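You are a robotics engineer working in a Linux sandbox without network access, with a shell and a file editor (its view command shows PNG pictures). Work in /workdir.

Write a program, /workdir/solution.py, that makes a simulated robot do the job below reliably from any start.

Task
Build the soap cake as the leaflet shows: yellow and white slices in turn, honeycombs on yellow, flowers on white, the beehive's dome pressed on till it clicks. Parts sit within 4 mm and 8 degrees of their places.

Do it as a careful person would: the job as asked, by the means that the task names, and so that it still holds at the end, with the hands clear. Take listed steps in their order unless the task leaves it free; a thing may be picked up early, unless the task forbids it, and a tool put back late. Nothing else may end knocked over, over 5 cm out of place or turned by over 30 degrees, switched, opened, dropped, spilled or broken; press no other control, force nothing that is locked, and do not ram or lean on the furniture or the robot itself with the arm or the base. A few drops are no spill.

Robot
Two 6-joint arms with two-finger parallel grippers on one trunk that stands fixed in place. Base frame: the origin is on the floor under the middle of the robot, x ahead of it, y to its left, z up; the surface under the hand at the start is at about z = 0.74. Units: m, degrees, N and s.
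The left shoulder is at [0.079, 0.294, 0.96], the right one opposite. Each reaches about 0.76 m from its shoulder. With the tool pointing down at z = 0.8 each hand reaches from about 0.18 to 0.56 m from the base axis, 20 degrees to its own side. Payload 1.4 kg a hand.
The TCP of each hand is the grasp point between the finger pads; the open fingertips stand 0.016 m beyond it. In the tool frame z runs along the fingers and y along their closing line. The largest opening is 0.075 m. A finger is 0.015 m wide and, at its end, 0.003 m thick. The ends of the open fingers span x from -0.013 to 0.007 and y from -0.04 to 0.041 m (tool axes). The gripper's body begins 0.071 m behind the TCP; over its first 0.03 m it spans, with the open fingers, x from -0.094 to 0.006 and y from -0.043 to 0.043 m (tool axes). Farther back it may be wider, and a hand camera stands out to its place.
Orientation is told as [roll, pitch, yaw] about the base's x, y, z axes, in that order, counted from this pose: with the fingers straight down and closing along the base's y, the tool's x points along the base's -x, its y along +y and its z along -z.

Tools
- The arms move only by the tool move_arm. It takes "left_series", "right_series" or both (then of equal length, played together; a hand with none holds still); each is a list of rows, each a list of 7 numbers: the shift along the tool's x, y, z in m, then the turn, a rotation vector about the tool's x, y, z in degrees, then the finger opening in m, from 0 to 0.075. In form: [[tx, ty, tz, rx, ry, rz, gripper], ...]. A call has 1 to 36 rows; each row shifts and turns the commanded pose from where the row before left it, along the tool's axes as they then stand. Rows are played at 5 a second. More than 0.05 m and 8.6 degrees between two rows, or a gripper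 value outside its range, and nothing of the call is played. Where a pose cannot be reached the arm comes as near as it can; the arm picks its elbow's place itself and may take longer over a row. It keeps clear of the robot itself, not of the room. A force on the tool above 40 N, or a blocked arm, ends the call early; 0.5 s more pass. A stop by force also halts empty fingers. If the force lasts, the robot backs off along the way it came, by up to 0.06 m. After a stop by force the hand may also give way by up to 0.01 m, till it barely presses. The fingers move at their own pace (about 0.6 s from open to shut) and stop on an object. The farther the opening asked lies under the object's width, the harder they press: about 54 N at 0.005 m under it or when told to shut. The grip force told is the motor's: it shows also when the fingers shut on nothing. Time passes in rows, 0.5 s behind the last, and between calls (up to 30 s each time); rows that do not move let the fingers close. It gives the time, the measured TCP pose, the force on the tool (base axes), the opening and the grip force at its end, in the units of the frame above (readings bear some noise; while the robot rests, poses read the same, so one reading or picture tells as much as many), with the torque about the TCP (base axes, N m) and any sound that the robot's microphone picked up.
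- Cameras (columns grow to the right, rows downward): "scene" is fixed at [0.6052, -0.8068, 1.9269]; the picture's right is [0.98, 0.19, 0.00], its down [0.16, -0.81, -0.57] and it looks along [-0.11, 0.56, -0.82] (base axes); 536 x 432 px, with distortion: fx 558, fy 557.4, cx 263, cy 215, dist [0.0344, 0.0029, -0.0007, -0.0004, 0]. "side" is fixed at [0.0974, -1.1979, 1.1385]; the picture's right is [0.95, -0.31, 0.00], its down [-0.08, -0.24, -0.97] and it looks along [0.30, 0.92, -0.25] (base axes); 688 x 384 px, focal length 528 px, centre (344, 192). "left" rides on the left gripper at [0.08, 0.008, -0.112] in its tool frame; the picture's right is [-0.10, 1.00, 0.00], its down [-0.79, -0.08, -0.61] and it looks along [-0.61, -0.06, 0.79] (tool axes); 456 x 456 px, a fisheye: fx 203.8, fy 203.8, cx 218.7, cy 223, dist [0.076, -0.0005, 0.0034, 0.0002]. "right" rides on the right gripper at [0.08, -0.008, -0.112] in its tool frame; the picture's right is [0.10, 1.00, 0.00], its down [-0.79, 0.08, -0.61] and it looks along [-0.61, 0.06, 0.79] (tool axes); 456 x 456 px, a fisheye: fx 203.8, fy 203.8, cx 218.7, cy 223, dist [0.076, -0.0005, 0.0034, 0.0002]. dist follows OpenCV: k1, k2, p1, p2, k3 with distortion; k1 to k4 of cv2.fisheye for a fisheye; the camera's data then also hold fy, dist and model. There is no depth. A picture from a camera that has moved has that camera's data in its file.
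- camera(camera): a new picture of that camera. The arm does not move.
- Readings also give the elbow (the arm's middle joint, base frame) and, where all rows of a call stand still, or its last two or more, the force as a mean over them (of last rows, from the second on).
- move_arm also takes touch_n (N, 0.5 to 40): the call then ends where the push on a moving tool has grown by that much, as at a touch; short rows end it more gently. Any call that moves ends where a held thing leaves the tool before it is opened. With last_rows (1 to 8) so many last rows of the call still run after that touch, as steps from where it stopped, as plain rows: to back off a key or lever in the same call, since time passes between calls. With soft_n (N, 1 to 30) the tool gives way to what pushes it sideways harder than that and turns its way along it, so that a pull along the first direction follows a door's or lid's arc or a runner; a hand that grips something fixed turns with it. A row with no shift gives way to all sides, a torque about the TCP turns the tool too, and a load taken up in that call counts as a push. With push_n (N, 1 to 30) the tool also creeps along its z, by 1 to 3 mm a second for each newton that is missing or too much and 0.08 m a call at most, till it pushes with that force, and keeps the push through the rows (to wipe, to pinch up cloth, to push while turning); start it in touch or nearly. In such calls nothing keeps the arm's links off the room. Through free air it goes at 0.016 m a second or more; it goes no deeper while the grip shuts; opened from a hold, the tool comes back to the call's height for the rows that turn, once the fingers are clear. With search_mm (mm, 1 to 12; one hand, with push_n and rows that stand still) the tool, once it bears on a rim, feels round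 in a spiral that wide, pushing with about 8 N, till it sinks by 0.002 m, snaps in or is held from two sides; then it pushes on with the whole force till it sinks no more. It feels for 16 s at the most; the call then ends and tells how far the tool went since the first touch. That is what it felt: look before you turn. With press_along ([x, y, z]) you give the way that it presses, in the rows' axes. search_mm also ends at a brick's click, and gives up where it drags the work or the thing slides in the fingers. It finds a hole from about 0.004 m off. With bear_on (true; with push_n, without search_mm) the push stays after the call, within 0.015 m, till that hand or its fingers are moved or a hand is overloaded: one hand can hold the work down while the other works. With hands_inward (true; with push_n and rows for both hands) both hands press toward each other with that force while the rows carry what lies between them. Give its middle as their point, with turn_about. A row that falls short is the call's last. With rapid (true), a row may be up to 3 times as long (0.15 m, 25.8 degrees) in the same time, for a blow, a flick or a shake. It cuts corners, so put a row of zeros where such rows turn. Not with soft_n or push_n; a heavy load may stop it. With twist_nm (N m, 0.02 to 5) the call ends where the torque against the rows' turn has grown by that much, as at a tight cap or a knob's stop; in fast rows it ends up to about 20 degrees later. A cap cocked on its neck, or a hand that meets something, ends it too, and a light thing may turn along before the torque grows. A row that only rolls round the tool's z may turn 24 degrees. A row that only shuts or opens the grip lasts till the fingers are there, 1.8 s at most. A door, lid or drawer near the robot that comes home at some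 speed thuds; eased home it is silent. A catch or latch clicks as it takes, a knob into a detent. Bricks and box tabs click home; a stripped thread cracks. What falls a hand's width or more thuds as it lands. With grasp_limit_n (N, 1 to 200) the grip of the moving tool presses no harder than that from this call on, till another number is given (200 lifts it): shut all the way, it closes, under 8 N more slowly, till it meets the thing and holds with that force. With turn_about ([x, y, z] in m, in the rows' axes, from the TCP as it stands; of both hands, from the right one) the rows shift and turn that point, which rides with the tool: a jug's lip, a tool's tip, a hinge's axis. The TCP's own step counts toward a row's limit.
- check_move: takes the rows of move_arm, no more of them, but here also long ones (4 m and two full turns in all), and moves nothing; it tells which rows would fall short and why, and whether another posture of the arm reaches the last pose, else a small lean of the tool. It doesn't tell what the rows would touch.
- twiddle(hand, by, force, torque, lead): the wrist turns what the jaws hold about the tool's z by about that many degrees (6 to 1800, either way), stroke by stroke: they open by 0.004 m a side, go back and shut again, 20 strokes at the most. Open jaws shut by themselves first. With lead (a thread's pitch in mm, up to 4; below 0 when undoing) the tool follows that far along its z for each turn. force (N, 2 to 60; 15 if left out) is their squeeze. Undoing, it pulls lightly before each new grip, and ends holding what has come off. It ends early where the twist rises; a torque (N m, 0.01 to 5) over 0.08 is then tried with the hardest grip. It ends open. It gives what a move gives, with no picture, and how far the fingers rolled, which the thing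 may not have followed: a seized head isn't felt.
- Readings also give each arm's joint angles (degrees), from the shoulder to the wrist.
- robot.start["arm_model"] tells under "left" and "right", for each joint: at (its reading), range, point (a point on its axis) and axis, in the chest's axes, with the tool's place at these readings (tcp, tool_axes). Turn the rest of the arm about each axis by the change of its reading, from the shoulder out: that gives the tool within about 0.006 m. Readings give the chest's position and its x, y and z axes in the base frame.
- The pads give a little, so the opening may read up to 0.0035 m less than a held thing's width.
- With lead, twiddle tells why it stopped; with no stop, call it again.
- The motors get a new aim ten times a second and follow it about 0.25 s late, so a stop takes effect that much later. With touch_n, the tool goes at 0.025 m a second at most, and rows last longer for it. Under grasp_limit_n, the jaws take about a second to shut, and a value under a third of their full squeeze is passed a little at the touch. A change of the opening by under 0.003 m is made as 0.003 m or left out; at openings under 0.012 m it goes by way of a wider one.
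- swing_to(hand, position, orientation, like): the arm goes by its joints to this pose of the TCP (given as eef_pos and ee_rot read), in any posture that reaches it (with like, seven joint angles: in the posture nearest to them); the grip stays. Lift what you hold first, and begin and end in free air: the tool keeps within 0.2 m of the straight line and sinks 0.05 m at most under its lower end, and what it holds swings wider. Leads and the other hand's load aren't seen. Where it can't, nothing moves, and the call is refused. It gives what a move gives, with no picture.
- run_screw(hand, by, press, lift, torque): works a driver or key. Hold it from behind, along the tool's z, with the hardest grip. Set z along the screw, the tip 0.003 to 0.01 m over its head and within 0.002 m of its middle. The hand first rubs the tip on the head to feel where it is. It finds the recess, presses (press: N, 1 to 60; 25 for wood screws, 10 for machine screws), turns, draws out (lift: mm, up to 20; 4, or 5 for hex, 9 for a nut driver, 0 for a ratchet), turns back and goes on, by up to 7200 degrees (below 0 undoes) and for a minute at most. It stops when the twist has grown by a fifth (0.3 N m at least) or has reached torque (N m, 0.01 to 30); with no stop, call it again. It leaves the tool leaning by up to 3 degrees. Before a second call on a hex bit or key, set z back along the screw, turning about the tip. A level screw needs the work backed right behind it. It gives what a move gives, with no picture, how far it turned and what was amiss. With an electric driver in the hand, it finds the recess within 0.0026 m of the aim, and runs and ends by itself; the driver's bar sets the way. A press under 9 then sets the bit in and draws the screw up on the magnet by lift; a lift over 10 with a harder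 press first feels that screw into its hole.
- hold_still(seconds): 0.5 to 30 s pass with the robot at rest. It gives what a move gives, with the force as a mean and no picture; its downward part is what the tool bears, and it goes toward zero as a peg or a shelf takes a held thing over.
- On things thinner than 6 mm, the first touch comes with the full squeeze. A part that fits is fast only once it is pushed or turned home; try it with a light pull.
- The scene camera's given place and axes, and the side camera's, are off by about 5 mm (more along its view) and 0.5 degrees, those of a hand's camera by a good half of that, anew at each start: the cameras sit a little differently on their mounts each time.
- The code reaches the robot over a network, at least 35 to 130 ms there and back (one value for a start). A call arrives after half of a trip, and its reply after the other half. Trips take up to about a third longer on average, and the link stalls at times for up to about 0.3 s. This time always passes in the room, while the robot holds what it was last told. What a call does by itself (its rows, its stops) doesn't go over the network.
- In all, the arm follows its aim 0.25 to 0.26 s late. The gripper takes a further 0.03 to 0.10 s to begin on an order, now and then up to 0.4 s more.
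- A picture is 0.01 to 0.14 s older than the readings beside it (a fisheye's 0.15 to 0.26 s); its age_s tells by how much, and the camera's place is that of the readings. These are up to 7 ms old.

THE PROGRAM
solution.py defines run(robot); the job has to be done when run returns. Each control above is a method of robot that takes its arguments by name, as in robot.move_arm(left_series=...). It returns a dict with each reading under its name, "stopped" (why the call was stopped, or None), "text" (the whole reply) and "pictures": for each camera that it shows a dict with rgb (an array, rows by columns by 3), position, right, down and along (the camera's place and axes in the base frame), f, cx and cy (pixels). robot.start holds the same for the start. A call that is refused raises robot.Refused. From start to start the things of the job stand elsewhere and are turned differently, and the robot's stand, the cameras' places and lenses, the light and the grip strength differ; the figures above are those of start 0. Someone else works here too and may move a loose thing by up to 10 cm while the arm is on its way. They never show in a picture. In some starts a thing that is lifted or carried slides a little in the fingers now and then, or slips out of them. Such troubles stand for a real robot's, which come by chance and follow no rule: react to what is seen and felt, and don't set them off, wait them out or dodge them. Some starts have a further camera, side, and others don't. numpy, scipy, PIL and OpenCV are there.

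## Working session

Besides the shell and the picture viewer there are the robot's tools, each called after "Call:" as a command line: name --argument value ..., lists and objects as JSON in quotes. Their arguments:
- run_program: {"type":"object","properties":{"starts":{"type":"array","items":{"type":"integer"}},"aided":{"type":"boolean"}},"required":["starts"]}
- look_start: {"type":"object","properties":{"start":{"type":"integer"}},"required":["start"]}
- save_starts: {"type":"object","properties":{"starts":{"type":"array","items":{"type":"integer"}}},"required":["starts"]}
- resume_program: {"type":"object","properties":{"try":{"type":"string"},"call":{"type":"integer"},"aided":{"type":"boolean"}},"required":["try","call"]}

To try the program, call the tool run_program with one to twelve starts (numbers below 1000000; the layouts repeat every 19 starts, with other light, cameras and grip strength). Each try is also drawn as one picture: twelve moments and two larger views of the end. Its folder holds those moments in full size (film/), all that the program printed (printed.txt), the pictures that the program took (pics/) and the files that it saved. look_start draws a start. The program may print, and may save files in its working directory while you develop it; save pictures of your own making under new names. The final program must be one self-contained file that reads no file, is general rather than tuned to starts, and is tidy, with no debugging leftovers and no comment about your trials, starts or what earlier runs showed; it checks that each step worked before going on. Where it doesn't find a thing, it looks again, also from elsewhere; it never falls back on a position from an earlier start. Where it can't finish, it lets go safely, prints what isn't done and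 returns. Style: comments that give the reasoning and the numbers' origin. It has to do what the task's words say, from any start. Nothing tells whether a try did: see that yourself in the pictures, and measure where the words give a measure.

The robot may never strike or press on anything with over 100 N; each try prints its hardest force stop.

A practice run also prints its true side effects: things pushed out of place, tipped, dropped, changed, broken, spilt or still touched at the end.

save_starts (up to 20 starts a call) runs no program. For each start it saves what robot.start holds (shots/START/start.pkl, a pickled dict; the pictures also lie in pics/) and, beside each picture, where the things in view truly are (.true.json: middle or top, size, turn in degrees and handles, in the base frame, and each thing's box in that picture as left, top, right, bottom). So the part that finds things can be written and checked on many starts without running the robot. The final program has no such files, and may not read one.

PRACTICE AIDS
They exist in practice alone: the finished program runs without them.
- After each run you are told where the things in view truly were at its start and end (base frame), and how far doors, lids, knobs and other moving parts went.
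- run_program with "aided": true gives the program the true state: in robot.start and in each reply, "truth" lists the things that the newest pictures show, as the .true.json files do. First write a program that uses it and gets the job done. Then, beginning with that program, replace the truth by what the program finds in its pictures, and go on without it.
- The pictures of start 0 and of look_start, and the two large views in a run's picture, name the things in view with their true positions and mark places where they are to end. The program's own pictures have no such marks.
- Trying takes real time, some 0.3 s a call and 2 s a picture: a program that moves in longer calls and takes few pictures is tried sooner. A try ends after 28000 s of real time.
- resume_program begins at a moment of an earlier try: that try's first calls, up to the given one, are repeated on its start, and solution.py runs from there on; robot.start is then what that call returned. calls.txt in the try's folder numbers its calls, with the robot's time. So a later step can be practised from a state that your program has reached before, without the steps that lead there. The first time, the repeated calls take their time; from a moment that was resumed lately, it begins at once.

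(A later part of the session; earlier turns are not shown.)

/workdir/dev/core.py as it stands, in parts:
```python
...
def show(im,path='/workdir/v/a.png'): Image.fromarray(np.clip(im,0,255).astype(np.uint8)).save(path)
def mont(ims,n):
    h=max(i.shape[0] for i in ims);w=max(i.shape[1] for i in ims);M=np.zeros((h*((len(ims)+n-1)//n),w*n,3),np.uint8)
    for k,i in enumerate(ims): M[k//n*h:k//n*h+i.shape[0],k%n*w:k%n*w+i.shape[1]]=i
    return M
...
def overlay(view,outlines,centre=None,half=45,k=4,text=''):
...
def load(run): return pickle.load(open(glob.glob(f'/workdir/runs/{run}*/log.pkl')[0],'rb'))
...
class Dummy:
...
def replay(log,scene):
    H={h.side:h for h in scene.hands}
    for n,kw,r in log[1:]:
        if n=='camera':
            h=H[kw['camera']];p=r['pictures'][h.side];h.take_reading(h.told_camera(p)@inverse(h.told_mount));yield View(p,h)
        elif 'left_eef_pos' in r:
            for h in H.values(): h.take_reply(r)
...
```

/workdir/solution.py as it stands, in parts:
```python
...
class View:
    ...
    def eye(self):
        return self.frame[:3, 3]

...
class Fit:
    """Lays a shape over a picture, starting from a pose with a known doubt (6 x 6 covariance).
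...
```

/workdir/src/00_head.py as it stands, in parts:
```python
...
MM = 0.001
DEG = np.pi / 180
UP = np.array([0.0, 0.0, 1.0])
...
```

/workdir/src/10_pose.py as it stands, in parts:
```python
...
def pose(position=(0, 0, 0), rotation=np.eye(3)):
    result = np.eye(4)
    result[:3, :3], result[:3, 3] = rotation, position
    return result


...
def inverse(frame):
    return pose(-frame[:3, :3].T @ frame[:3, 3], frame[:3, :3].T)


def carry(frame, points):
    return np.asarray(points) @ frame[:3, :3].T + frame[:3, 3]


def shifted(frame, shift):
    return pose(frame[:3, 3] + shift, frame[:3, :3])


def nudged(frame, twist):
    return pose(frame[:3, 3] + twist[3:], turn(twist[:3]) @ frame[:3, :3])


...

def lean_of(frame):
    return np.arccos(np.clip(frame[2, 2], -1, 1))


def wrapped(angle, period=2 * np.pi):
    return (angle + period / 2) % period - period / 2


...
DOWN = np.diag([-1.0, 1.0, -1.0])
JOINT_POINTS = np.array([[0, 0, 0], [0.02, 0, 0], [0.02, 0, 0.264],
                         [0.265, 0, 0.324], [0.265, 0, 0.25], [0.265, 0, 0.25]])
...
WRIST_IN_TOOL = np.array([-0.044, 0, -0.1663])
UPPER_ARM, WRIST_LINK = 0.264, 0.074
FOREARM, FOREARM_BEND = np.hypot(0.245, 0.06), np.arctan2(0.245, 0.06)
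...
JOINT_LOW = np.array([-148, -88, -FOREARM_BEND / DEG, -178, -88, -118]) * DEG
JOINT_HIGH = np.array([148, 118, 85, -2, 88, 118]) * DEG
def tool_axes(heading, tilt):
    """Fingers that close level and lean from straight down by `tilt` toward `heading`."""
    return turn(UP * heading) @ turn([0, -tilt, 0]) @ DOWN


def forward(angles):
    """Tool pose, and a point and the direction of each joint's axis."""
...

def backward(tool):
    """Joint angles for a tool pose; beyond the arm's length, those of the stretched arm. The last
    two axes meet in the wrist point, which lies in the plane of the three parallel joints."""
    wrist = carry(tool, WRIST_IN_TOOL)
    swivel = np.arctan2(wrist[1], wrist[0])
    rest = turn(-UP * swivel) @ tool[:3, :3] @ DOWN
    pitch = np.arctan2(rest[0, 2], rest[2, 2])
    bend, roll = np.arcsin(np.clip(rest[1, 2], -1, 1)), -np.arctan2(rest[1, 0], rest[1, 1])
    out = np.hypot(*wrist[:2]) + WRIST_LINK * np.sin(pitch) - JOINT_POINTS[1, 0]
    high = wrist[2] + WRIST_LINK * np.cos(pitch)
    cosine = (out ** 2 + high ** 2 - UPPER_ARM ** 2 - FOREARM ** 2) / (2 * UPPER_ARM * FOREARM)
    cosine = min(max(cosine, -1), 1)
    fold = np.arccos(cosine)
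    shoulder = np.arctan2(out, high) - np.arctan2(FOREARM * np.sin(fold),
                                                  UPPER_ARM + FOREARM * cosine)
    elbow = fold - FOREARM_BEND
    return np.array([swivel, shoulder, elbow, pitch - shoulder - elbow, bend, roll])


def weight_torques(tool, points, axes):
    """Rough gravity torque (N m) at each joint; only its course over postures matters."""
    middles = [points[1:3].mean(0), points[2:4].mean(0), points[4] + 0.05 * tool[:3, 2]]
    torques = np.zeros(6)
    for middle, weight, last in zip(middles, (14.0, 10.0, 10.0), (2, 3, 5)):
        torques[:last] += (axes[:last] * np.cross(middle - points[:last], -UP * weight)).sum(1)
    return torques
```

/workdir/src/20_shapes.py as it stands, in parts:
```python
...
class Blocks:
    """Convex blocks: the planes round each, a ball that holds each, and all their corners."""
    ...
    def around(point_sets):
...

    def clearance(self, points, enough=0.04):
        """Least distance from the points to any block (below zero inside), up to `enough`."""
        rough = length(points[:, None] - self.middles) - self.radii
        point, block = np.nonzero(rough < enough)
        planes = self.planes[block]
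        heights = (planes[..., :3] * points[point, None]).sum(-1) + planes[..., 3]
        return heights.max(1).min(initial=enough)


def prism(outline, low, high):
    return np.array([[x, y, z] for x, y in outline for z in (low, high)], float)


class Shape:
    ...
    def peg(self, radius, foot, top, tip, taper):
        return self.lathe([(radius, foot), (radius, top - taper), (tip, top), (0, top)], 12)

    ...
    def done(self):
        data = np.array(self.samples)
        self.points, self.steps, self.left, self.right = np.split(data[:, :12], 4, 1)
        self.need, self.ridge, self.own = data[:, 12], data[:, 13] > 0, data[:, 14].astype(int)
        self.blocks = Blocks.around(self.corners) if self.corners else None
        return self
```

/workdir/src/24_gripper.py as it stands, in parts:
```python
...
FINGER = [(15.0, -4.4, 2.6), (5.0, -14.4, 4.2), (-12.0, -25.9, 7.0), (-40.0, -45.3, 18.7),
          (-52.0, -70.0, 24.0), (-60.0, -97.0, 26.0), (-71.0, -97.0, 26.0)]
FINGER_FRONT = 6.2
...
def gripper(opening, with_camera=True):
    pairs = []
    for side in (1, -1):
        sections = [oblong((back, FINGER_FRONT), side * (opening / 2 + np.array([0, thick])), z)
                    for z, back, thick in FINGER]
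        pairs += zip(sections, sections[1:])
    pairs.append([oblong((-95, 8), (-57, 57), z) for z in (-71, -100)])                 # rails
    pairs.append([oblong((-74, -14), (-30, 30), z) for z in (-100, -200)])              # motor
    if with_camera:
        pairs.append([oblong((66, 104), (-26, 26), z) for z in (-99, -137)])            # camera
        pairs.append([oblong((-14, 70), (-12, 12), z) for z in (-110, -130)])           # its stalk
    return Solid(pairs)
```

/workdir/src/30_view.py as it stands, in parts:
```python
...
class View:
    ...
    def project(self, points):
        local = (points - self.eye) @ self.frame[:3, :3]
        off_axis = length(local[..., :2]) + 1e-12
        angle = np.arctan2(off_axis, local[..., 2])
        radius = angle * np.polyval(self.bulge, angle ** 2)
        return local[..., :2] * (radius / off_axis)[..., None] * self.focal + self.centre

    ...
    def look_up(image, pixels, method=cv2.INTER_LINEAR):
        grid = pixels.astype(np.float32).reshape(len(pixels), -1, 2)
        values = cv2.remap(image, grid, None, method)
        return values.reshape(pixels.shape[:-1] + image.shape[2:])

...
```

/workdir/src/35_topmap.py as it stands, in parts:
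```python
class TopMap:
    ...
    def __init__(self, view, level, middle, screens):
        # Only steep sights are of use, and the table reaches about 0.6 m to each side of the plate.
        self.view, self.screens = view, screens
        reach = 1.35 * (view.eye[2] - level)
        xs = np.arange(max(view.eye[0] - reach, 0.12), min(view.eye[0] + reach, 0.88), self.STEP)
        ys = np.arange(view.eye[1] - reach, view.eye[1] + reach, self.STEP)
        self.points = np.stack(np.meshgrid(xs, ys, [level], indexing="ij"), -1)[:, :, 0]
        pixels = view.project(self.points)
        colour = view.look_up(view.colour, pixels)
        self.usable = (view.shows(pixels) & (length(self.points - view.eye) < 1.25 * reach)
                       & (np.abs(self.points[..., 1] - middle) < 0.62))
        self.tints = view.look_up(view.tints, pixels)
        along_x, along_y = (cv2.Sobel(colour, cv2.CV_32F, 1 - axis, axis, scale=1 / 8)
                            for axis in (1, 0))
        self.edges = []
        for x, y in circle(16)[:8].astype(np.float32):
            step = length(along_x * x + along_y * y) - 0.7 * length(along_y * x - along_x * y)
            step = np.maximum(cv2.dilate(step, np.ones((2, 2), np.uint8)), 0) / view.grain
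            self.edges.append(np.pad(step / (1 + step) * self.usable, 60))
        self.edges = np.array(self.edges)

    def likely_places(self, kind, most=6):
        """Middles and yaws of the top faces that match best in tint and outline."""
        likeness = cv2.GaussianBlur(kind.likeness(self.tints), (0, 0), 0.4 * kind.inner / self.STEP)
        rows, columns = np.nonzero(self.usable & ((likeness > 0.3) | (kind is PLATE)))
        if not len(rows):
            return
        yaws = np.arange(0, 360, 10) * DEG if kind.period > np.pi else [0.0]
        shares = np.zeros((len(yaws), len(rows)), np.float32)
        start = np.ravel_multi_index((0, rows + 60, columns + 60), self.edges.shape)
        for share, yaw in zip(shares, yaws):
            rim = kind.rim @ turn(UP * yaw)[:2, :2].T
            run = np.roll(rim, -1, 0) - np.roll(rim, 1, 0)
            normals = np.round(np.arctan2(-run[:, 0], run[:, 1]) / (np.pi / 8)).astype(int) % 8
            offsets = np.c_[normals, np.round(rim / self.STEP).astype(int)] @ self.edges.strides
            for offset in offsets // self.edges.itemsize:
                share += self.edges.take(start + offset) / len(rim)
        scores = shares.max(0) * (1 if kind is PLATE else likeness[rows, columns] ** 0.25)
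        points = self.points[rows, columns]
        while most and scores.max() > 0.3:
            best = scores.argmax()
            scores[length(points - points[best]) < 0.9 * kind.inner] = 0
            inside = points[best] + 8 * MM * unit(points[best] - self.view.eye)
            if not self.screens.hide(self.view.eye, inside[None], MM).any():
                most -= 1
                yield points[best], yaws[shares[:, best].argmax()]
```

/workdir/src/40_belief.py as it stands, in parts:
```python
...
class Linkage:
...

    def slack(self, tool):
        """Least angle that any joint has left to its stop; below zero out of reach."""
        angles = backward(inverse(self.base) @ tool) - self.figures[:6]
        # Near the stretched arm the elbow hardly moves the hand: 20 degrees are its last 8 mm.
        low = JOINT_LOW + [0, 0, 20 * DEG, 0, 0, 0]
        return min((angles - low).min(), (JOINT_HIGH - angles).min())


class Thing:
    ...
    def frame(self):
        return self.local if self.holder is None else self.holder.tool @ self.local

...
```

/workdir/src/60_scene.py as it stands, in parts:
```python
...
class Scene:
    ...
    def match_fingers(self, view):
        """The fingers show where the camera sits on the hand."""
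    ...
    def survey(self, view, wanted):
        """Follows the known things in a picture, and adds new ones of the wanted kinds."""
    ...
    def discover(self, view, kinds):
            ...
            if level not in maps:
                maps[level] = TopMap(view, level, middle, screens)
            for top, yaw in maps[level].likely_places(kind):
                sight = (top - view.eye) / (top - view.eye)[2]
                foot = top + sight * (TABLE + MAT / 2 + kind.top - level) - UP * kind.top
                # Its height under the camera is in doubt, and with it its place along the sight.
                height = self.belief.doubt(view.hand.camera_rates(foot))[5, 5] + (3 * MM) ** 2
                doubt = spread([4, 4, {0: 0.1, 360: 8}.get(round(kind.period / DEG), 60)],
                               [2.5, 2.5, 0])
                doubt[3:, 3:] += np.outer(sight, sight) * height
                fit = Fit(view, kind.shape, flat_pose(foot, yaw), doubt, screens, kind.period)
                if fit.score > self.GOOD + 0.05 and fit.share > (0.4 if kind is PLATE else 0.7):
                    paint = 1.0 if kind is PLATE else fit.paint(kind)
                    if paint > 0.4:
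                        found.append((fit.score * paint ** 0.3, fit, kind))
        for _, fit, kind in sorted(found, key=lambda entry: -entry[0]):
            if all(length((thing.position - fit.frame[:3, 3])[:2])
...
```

```bash
cd /workdir && python - <<'E'
import re
p='src/10_pose.py';s=open(p).read()
a=s.index('def backward(tool):');b=s.index('def weight_torques')
s=s[:a]+'''def backward(tools):
    """Joint angles for tool poses; beyond the arm's length, those of the stretched arm. The last
    two axes meet in the wrist point, which lies in the plane of the three parallel joints."""
    x, y, z = np.moveaxis(tools[..., :3, :] @ np.r_[WRIST_IN_TOOL, 1], -1, 0)
    swivel = np.arctan2(y, x)
    rest = np.moveaxis(tools[..., :3, :3] * DOWN.diagonal(), (-2, -1), (0, 1))
    ahead = np.cos(swivel) * rest[0] + np.sin(swivel) * rest[1]
    aside = np.cos(swivel) * rest[1] - np.sin(swivel) * rest[0]
    pitch = np.arctan2(ahead[2], rest[2, 2])
    bend, roll = np.arcsin(np.clip(aside[2], -1, 1)), -np.arctan2(aside[0], aside[1])
    out = np.hypot(x, y) + WRIST_LINK * np.sin(pitch) - JOINT_POINTS[1, 0]
    high = z + WRIST_LINK * np.cos(pitch)
    cosine = (out ** 2 + high ** 2 - UPPER_ARM ** 2 - FOREARM ** 2) / (2 * UPPER_ARM * FOREARM)
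    fold = np.arccos(np.clip(cosine, -1, 1))
    shoulder = np.arctan2(out, high) - np.arctan2(FOREARM * np.sin(fold),
                                                  UPPER_ARM + FOREARM * np.cos(fold))
    elbow = fold - FOREARM_BEND
    return np.stack([swivel, shoulder, elbow, pitch - shoulder - elbow, bend, roll], -1)


'''+s[b:]
s=s.replace('''def lean_of(frame):
    return np.arccos(np.clip(frame[2, 2], -1, 1))''','''def lean_of(frames):
    return np.arccos(np.clip(frames[..., 2, 2], -1, 1))''')
open(p,'w').write(s)
p='src/40_belief.py';s=open(p).read()
s=s.replace('''    def slack(self, tool):
        """Least angle that any joint has left to its stop; below zero out of reach."""
        angles = backward(inverse(self.base) @ tool) - self.figures[:6]''','''    def slack(self, tools):
        """Least angle that any joint has left to its stop; below zero out of reach."""
        angles = backward(inverse(self.base) @ tools) - self.figures[:6]''')
s=s.replace("return min((angles - low).min(), (JOINT_HIGH - angles).min())","return np.minimum(angles - low, JOINT_HIGH - angles).min(-1)")
open(p,'w').write(s)
E
cd dev && python - <<'E'
from core import *
rng=np.random.default_rng(0)
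Q=rng.uniform(JOINT_LOW*0.6,JOINT_HIGH*0.6,(200,6));Q[:,1]=abs(Q[:,1])*.7;Q[:,2]*=.5
T=np.array([forward(q)[0] for q in Q]);B=backward(T)
print(np.abs(wrapped(B-Q)).max(1).round(3).max(), (np.abs(wrapped(B-Q)).max(1)>1e-3).sum(), np.abs(backward(T[0])-Q[0]).max())
import timeit;print(timeit.timeit(lambda:backward(T[0]),number=1000))
for z in (.75,.80,.85,.9):
  print(z,[round(max([r for r in np.arange(.3,.8,.005) if backward(pose([r,0,z-.96],tool_axes(0,t*DEG)))[2]>-FOREARM_BEND+20*DEG]),3) for t in range(0,71,10)],
   [round(max([r for r in np.arange(.3,.8,.005) if backward(pose([r,0,z-.96],tool_axes(h*DEG,t*DEG)))[2]>-FOREARM_BEND+20*DEG]),3) for h,t in ((60,0),(90,0),(110,0),(60,10),(90,10),(60,20),(110,-10))])
E
```

```text
0.0 0 3.3306690738754696e-16
0.040018208001129096
0.75 [np.float64(0.48), np.float64(0.525), np.float64(0.565), np.float64(0.61), np.float64(0.645), np.float64(0.68), np.float64(0.71), np.float64(0.73)] [np.float64(0.5), np.float64(0.525), np.float64(0.54), np.float64(0.525), np.float64(0.525), np.float64(0.545), np.float64(0.55)]
0.8 [np.float64(0.475), np.float64(0.515), np.float64(0.56), np.float64(0.605), np.float64(0.645), np.float64(0.68), np.float64(0.71), np.float64(0.735)] [np.float64(0.495), np.float64(0.52), np.float64(0.535), np.float64(0.52), np.float64(0.52), np.float64(0.54), np.float64(0.545)]
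0.85 [np.float64(0.465), np.float64(0.505), np.float64(0.55), np.float64(0.595), np.float64(0.635), np.float64(0.675), np.float64(0.71), np.float64(0.735)] [np.float64(0.485), np.float64(0.505), np.float64(0.52), np.float64(0.505), np.float64(0.51), np.float64(0.53), np.float64(0.535)]
0.9 [np.float64(0.45), np.float64(0.49), np.float64(0.535), np.float64(0.58), np.float64(0.625), np.float64(0.665), np.float64(0.7), np.float64(0.735)] [np.float64(0.47), np.float64(0.49), np.float64(0.505), np.float64(0.49), np.float64(0.49), np.float64(0.51), np.float64(0.52)]
```

```bash
cd /workdir && cat > src/25_holds.py <<'E'
PINCH = np.array([0.5, 0, 10]) * MM     # where the axis of a held part crosses the pads


class Hold:
    """One way to hold a part: the tool's pose in the part's frame. The fingers close on a `width`
    about `middle` and reach down to `floor` (all mm). `cost` ranks it among the others."""

    def __init__(self, heading, tilt, width, floor, middle=0.0, cost=0.0):
        axes = tool_axes(heading * DEG, tilt * DEG)
        tip = np.array([[x, 0, FINGER[0][0] + 0.5] for x in (FINGER[0][1], FINGER_FRONT)]) * MM
        height = floor * MM - ((tip - PINCH) @ axes[2]).min()
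        self.tool = pose([middle * MM, 0, height] - axes @ PINCH, axes)
        self.width, self.floor, self.cost = width * MM, floor * MM, cost


def holds(headings, *sizes, **more):
    return [Hold(heading, tilt, *sizes, **more)
            for heading in headings for tilt in range(-16, 65, 8)]


# Honeycombs are held by their flats, flowers by two pairs of petals, and slices by their two ends
# or, as that works from every side, by the peg. The fingertips stay 3 mm over what a part is on.
ANY_HEADING = range(0, 360, 15)
SLICE_HOLDS = (holds((90, 270), 54.6, 24, middle=-3.6) + holds((90, 270), 54.6, 31, -3.6, cost=0.3)
               + holds(ANY_HEADING, 6.1, 43, cost=1.0))
HOLDS = {YELLOW: SLICE_HOLDS, WHITE: SLICE_HOLDS,
         HIVE: holds(ANY_HEADING, 53, 44) + holds(ANY_HEADING, 5.8, 68, cost=0.5),
         BIG_RING: holds(ANY_HEADING, 47.6, 3), SMALL_RING: holds(ANY_HEADING, 37.8, 3),
         DOME: holds(ANY_HEADING, 26.8, 3), COMB: holds(range(0, 360, 60), 29.6, 3),
         FLOWER: holds(np.arange(22.5, 360, 45), 30.5, 3)}


E
python - <<'E'
p='/workdir/src/20_shapes.py';s=open(p).read()
s=s.replace('''        self.blocks = Blocks.around(self.corners) if self.corners else None
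''','''        self.blocks = Blocks.around(self.corners) if self.corners else None
        self.skin, self.height = self.points[::5], self.points[:, 2].max()
''')
s=s.replace('''        return heights.max(1).min(initial=enough)
''','''        return heights.max(1).min(initial=enough)

    def gap_to(self, body, frame):
        """Least distance to a body (a shape or the gripper) in this pose, up to 20 mm."""
        return min(self.clearance(carry(frame, body.skin)),
                   body.blocks.clearance(carry(inverse(frame), self.corners)))
''').replace("def clearance(self, points, enough=0.04)","def clearance(self, points, enough=20 * MM)")
open(p,'w').write(s)
p='/workdir/src/24_gripper.py';s=open(p).read()
s=s.replace("for z in (-100, -200)])              # motor","for z in (-100, -270)])              # wrist")
open(p,'w').write(s)
p='/workdir/src/10_pose.py';s=open(p).read()
s=s.replace('''def nudged(frame, twist):''','''def raised(frame, height):
    return shifted(frame, UP * height)


def nudged(frame, twist):''')
open(p,'w').write(s)
p='/workdir/src/35_topmap.py';s=open(p).read()
s=s.replace("reach = 1.35 * (view.eye[2] - level)","reach = 1.6 * (view.eye[2] - level)").replace("< 1.25 * reach)","< 1.2 * reach)")
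s=s.replace('''        likeness = cv2.GaussianBlur(kind.likeness(self.tints), (0, 0), 0.4 * kind.inner / self.STEP)
''','''        likeness = kind.likeness(self.tints)
        if kind is HIVE:    # its top hardly stands out from its side, but its side is tall
            for depth in (0.03, 0.055):
                pixels = self.view.project(self.points - UP * depth)
                likeness *= kind.likeness(self.view.look_up(self.view.tints, pixels))
        likeness = cv2.GaussianBlur(likeness, (0, 0), 0.4 * kind.inner / self.STEP)
''')
s=s.replace('''        scores = shares.max(0) * (1 if kind is PLATE else likeness[rows, columns] ** 0.25)
''','''        scores = shares.max(0) * (1 if kind is PLATE else likeness[rows, columns] ** 0.25)
        if kind is HIVE:
            scores = likeness[rows, columns]
''')
open(p,'w').write(s)
p='/workdir/src/60_scene.py';s=open(p).read()
s=s.replace("[2.5, 2.5, 0])","np.array([1, 1, 0]) * (6 if kind is HIVE else 2.5))")
open(p,'w').write(s)
E
cd dev && time python f7.py | cut -c1-200
```

```text
009_start1 11s 18 5 420 422 - 5 - 1 2341 5551 [array([700., 238., 740.,  -0.])] yel[0.351, 0.643][152. 135.] whi[0.638, 0.654][268.  53.]
009_start8 18s 23 2 2352 126 5 3 - 11 6114 3841 [array([695., -96., 740.,  -2.])] whi[0.461, 0.375][111.  -1.] yel[0.653, 0.229][5. 0.]
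010_start0 15s 24 5 535 3226 4 1 8 3 502 1474 [array([706.,  51., 740.,   2.])] yel[0.755, 0.43][ 167. -151.] hon[0.583, -0.192][139. -28.]
010_start10 20s 29 0 0540 4236 4 5 1 1 2603 4742 [array([712., -75., 740.,   1.])] yel[0.375, 0.424][7. 1.]
010_start12 14s 23 5 3560 3255 3 3 3 7 2021 4774 [array([696.,  22., 740.,  -1.])] yel[0.682, 0.515][ 5. -0.]
010_start14 18s 26 2 0045 3701 3 1 8 3 3613 8622 [array([721., -41., 738.,  -1.])] yel[0.41, 0.322][8. 1.] whi[0.766, 0.344][ 5. -0.]
010_start16 14s 23 5 3354 2370 0 1 2 3 1231 3673 [array([683., -43., 740.,   6.])] pla[0.491, -0.045][  1. -14.]
010_start17 12s 25 6 325 3650 - 3 3 2 2321 3243 [array([ 700., -104.,  741.,   -6.])] yel[0.38, 0.247][ 100. -135.]
010_start2 14s 26 6 4244 6400 3 2 2 3 7211 3724 [array([705., -36., 741.,   2.])]
010_start3 14s 21 5 4467 2350 - 6 1 7 3363 4712 [array([699.,  31., 741.,  -1.])] whi[0.623, 0.449][   4. -119.]
010_start4 18s 23 2 3350 42 6 2 8 1 4644 8333 [array([703., -50., 740.,   1.])] whi[0.406, 0.13][5. 1.] whi[0.36, 0.337][131. -12.] whi[0.759, 0.232][281. -56.]
010_start6 17s 26 4 3615 5306 3 6 3 5 4231 5023 [array([707., -62., 738.,   1.])] hon[0.729, -0.419][  3. -17.] whi[0.489, 0.349][ 6. -0.] whi[0.622, 0.412][15.  0.]
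real	3m7.089s
user	3m10.269s
sys	0m3.269s
```

```bash
cd /workdir/dev && cat > f10.py <<'E'
from core import *
ims=[]
for arg in sys.argv[1:]:
  run,views=arg.split(':');views=[int(v) for v in views.split(',')]
  log=load(run+'/../'+run);S=Scene(Dummy(log[0][2]));F=[]
  if not hasattr(Fit,'_i'):
    Fit._i=Fit.__init__
    def init(s,*a,**k): Fit._i(s,*a,**k);F.append(s)
    Fit.__init__=init
  for i,v in enumerate(replay(log,S)):
    S.match_fingers(v);F.clear();S.survey(v,KINDS);F[:]=[f for f in F if f.share>.3 and (hasattr(f,'rates') or f.score>.4)]
    if i>max(views): break
    if i not in views: continue
    im=overlay(v,[np.vstack([f.outline.pixels[::2] for f in F if f.taken==k]+[np.zeros((0,2))]) for k in (False,True)],k=1.4);seen={}
    for f in F:
        p=f.outline.pixels.mean(0)*1.4;c=tuple((p/25).astype(int));seen[c]=seen.get(c,0)+1
        cv2.putText(im,[k for k in SHAPES if SHAPES[k] is f.shape][0][:2]+'%d'%(f.score*100)+('/%d'%f.oddness if hasattr(f,'rates') else 'n'),(int(p[0])+18,int(p[1])+11*seen[c]),0,.4,(0,0,255) if hasattr(f,'rates') else (0,0,0))
    ims.append(im)
show(mont(ims,3))
E
python f10.py 010_start4:0,1,2,3,4,5 009_start8:0,4,5
```

```text
(no output)
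```

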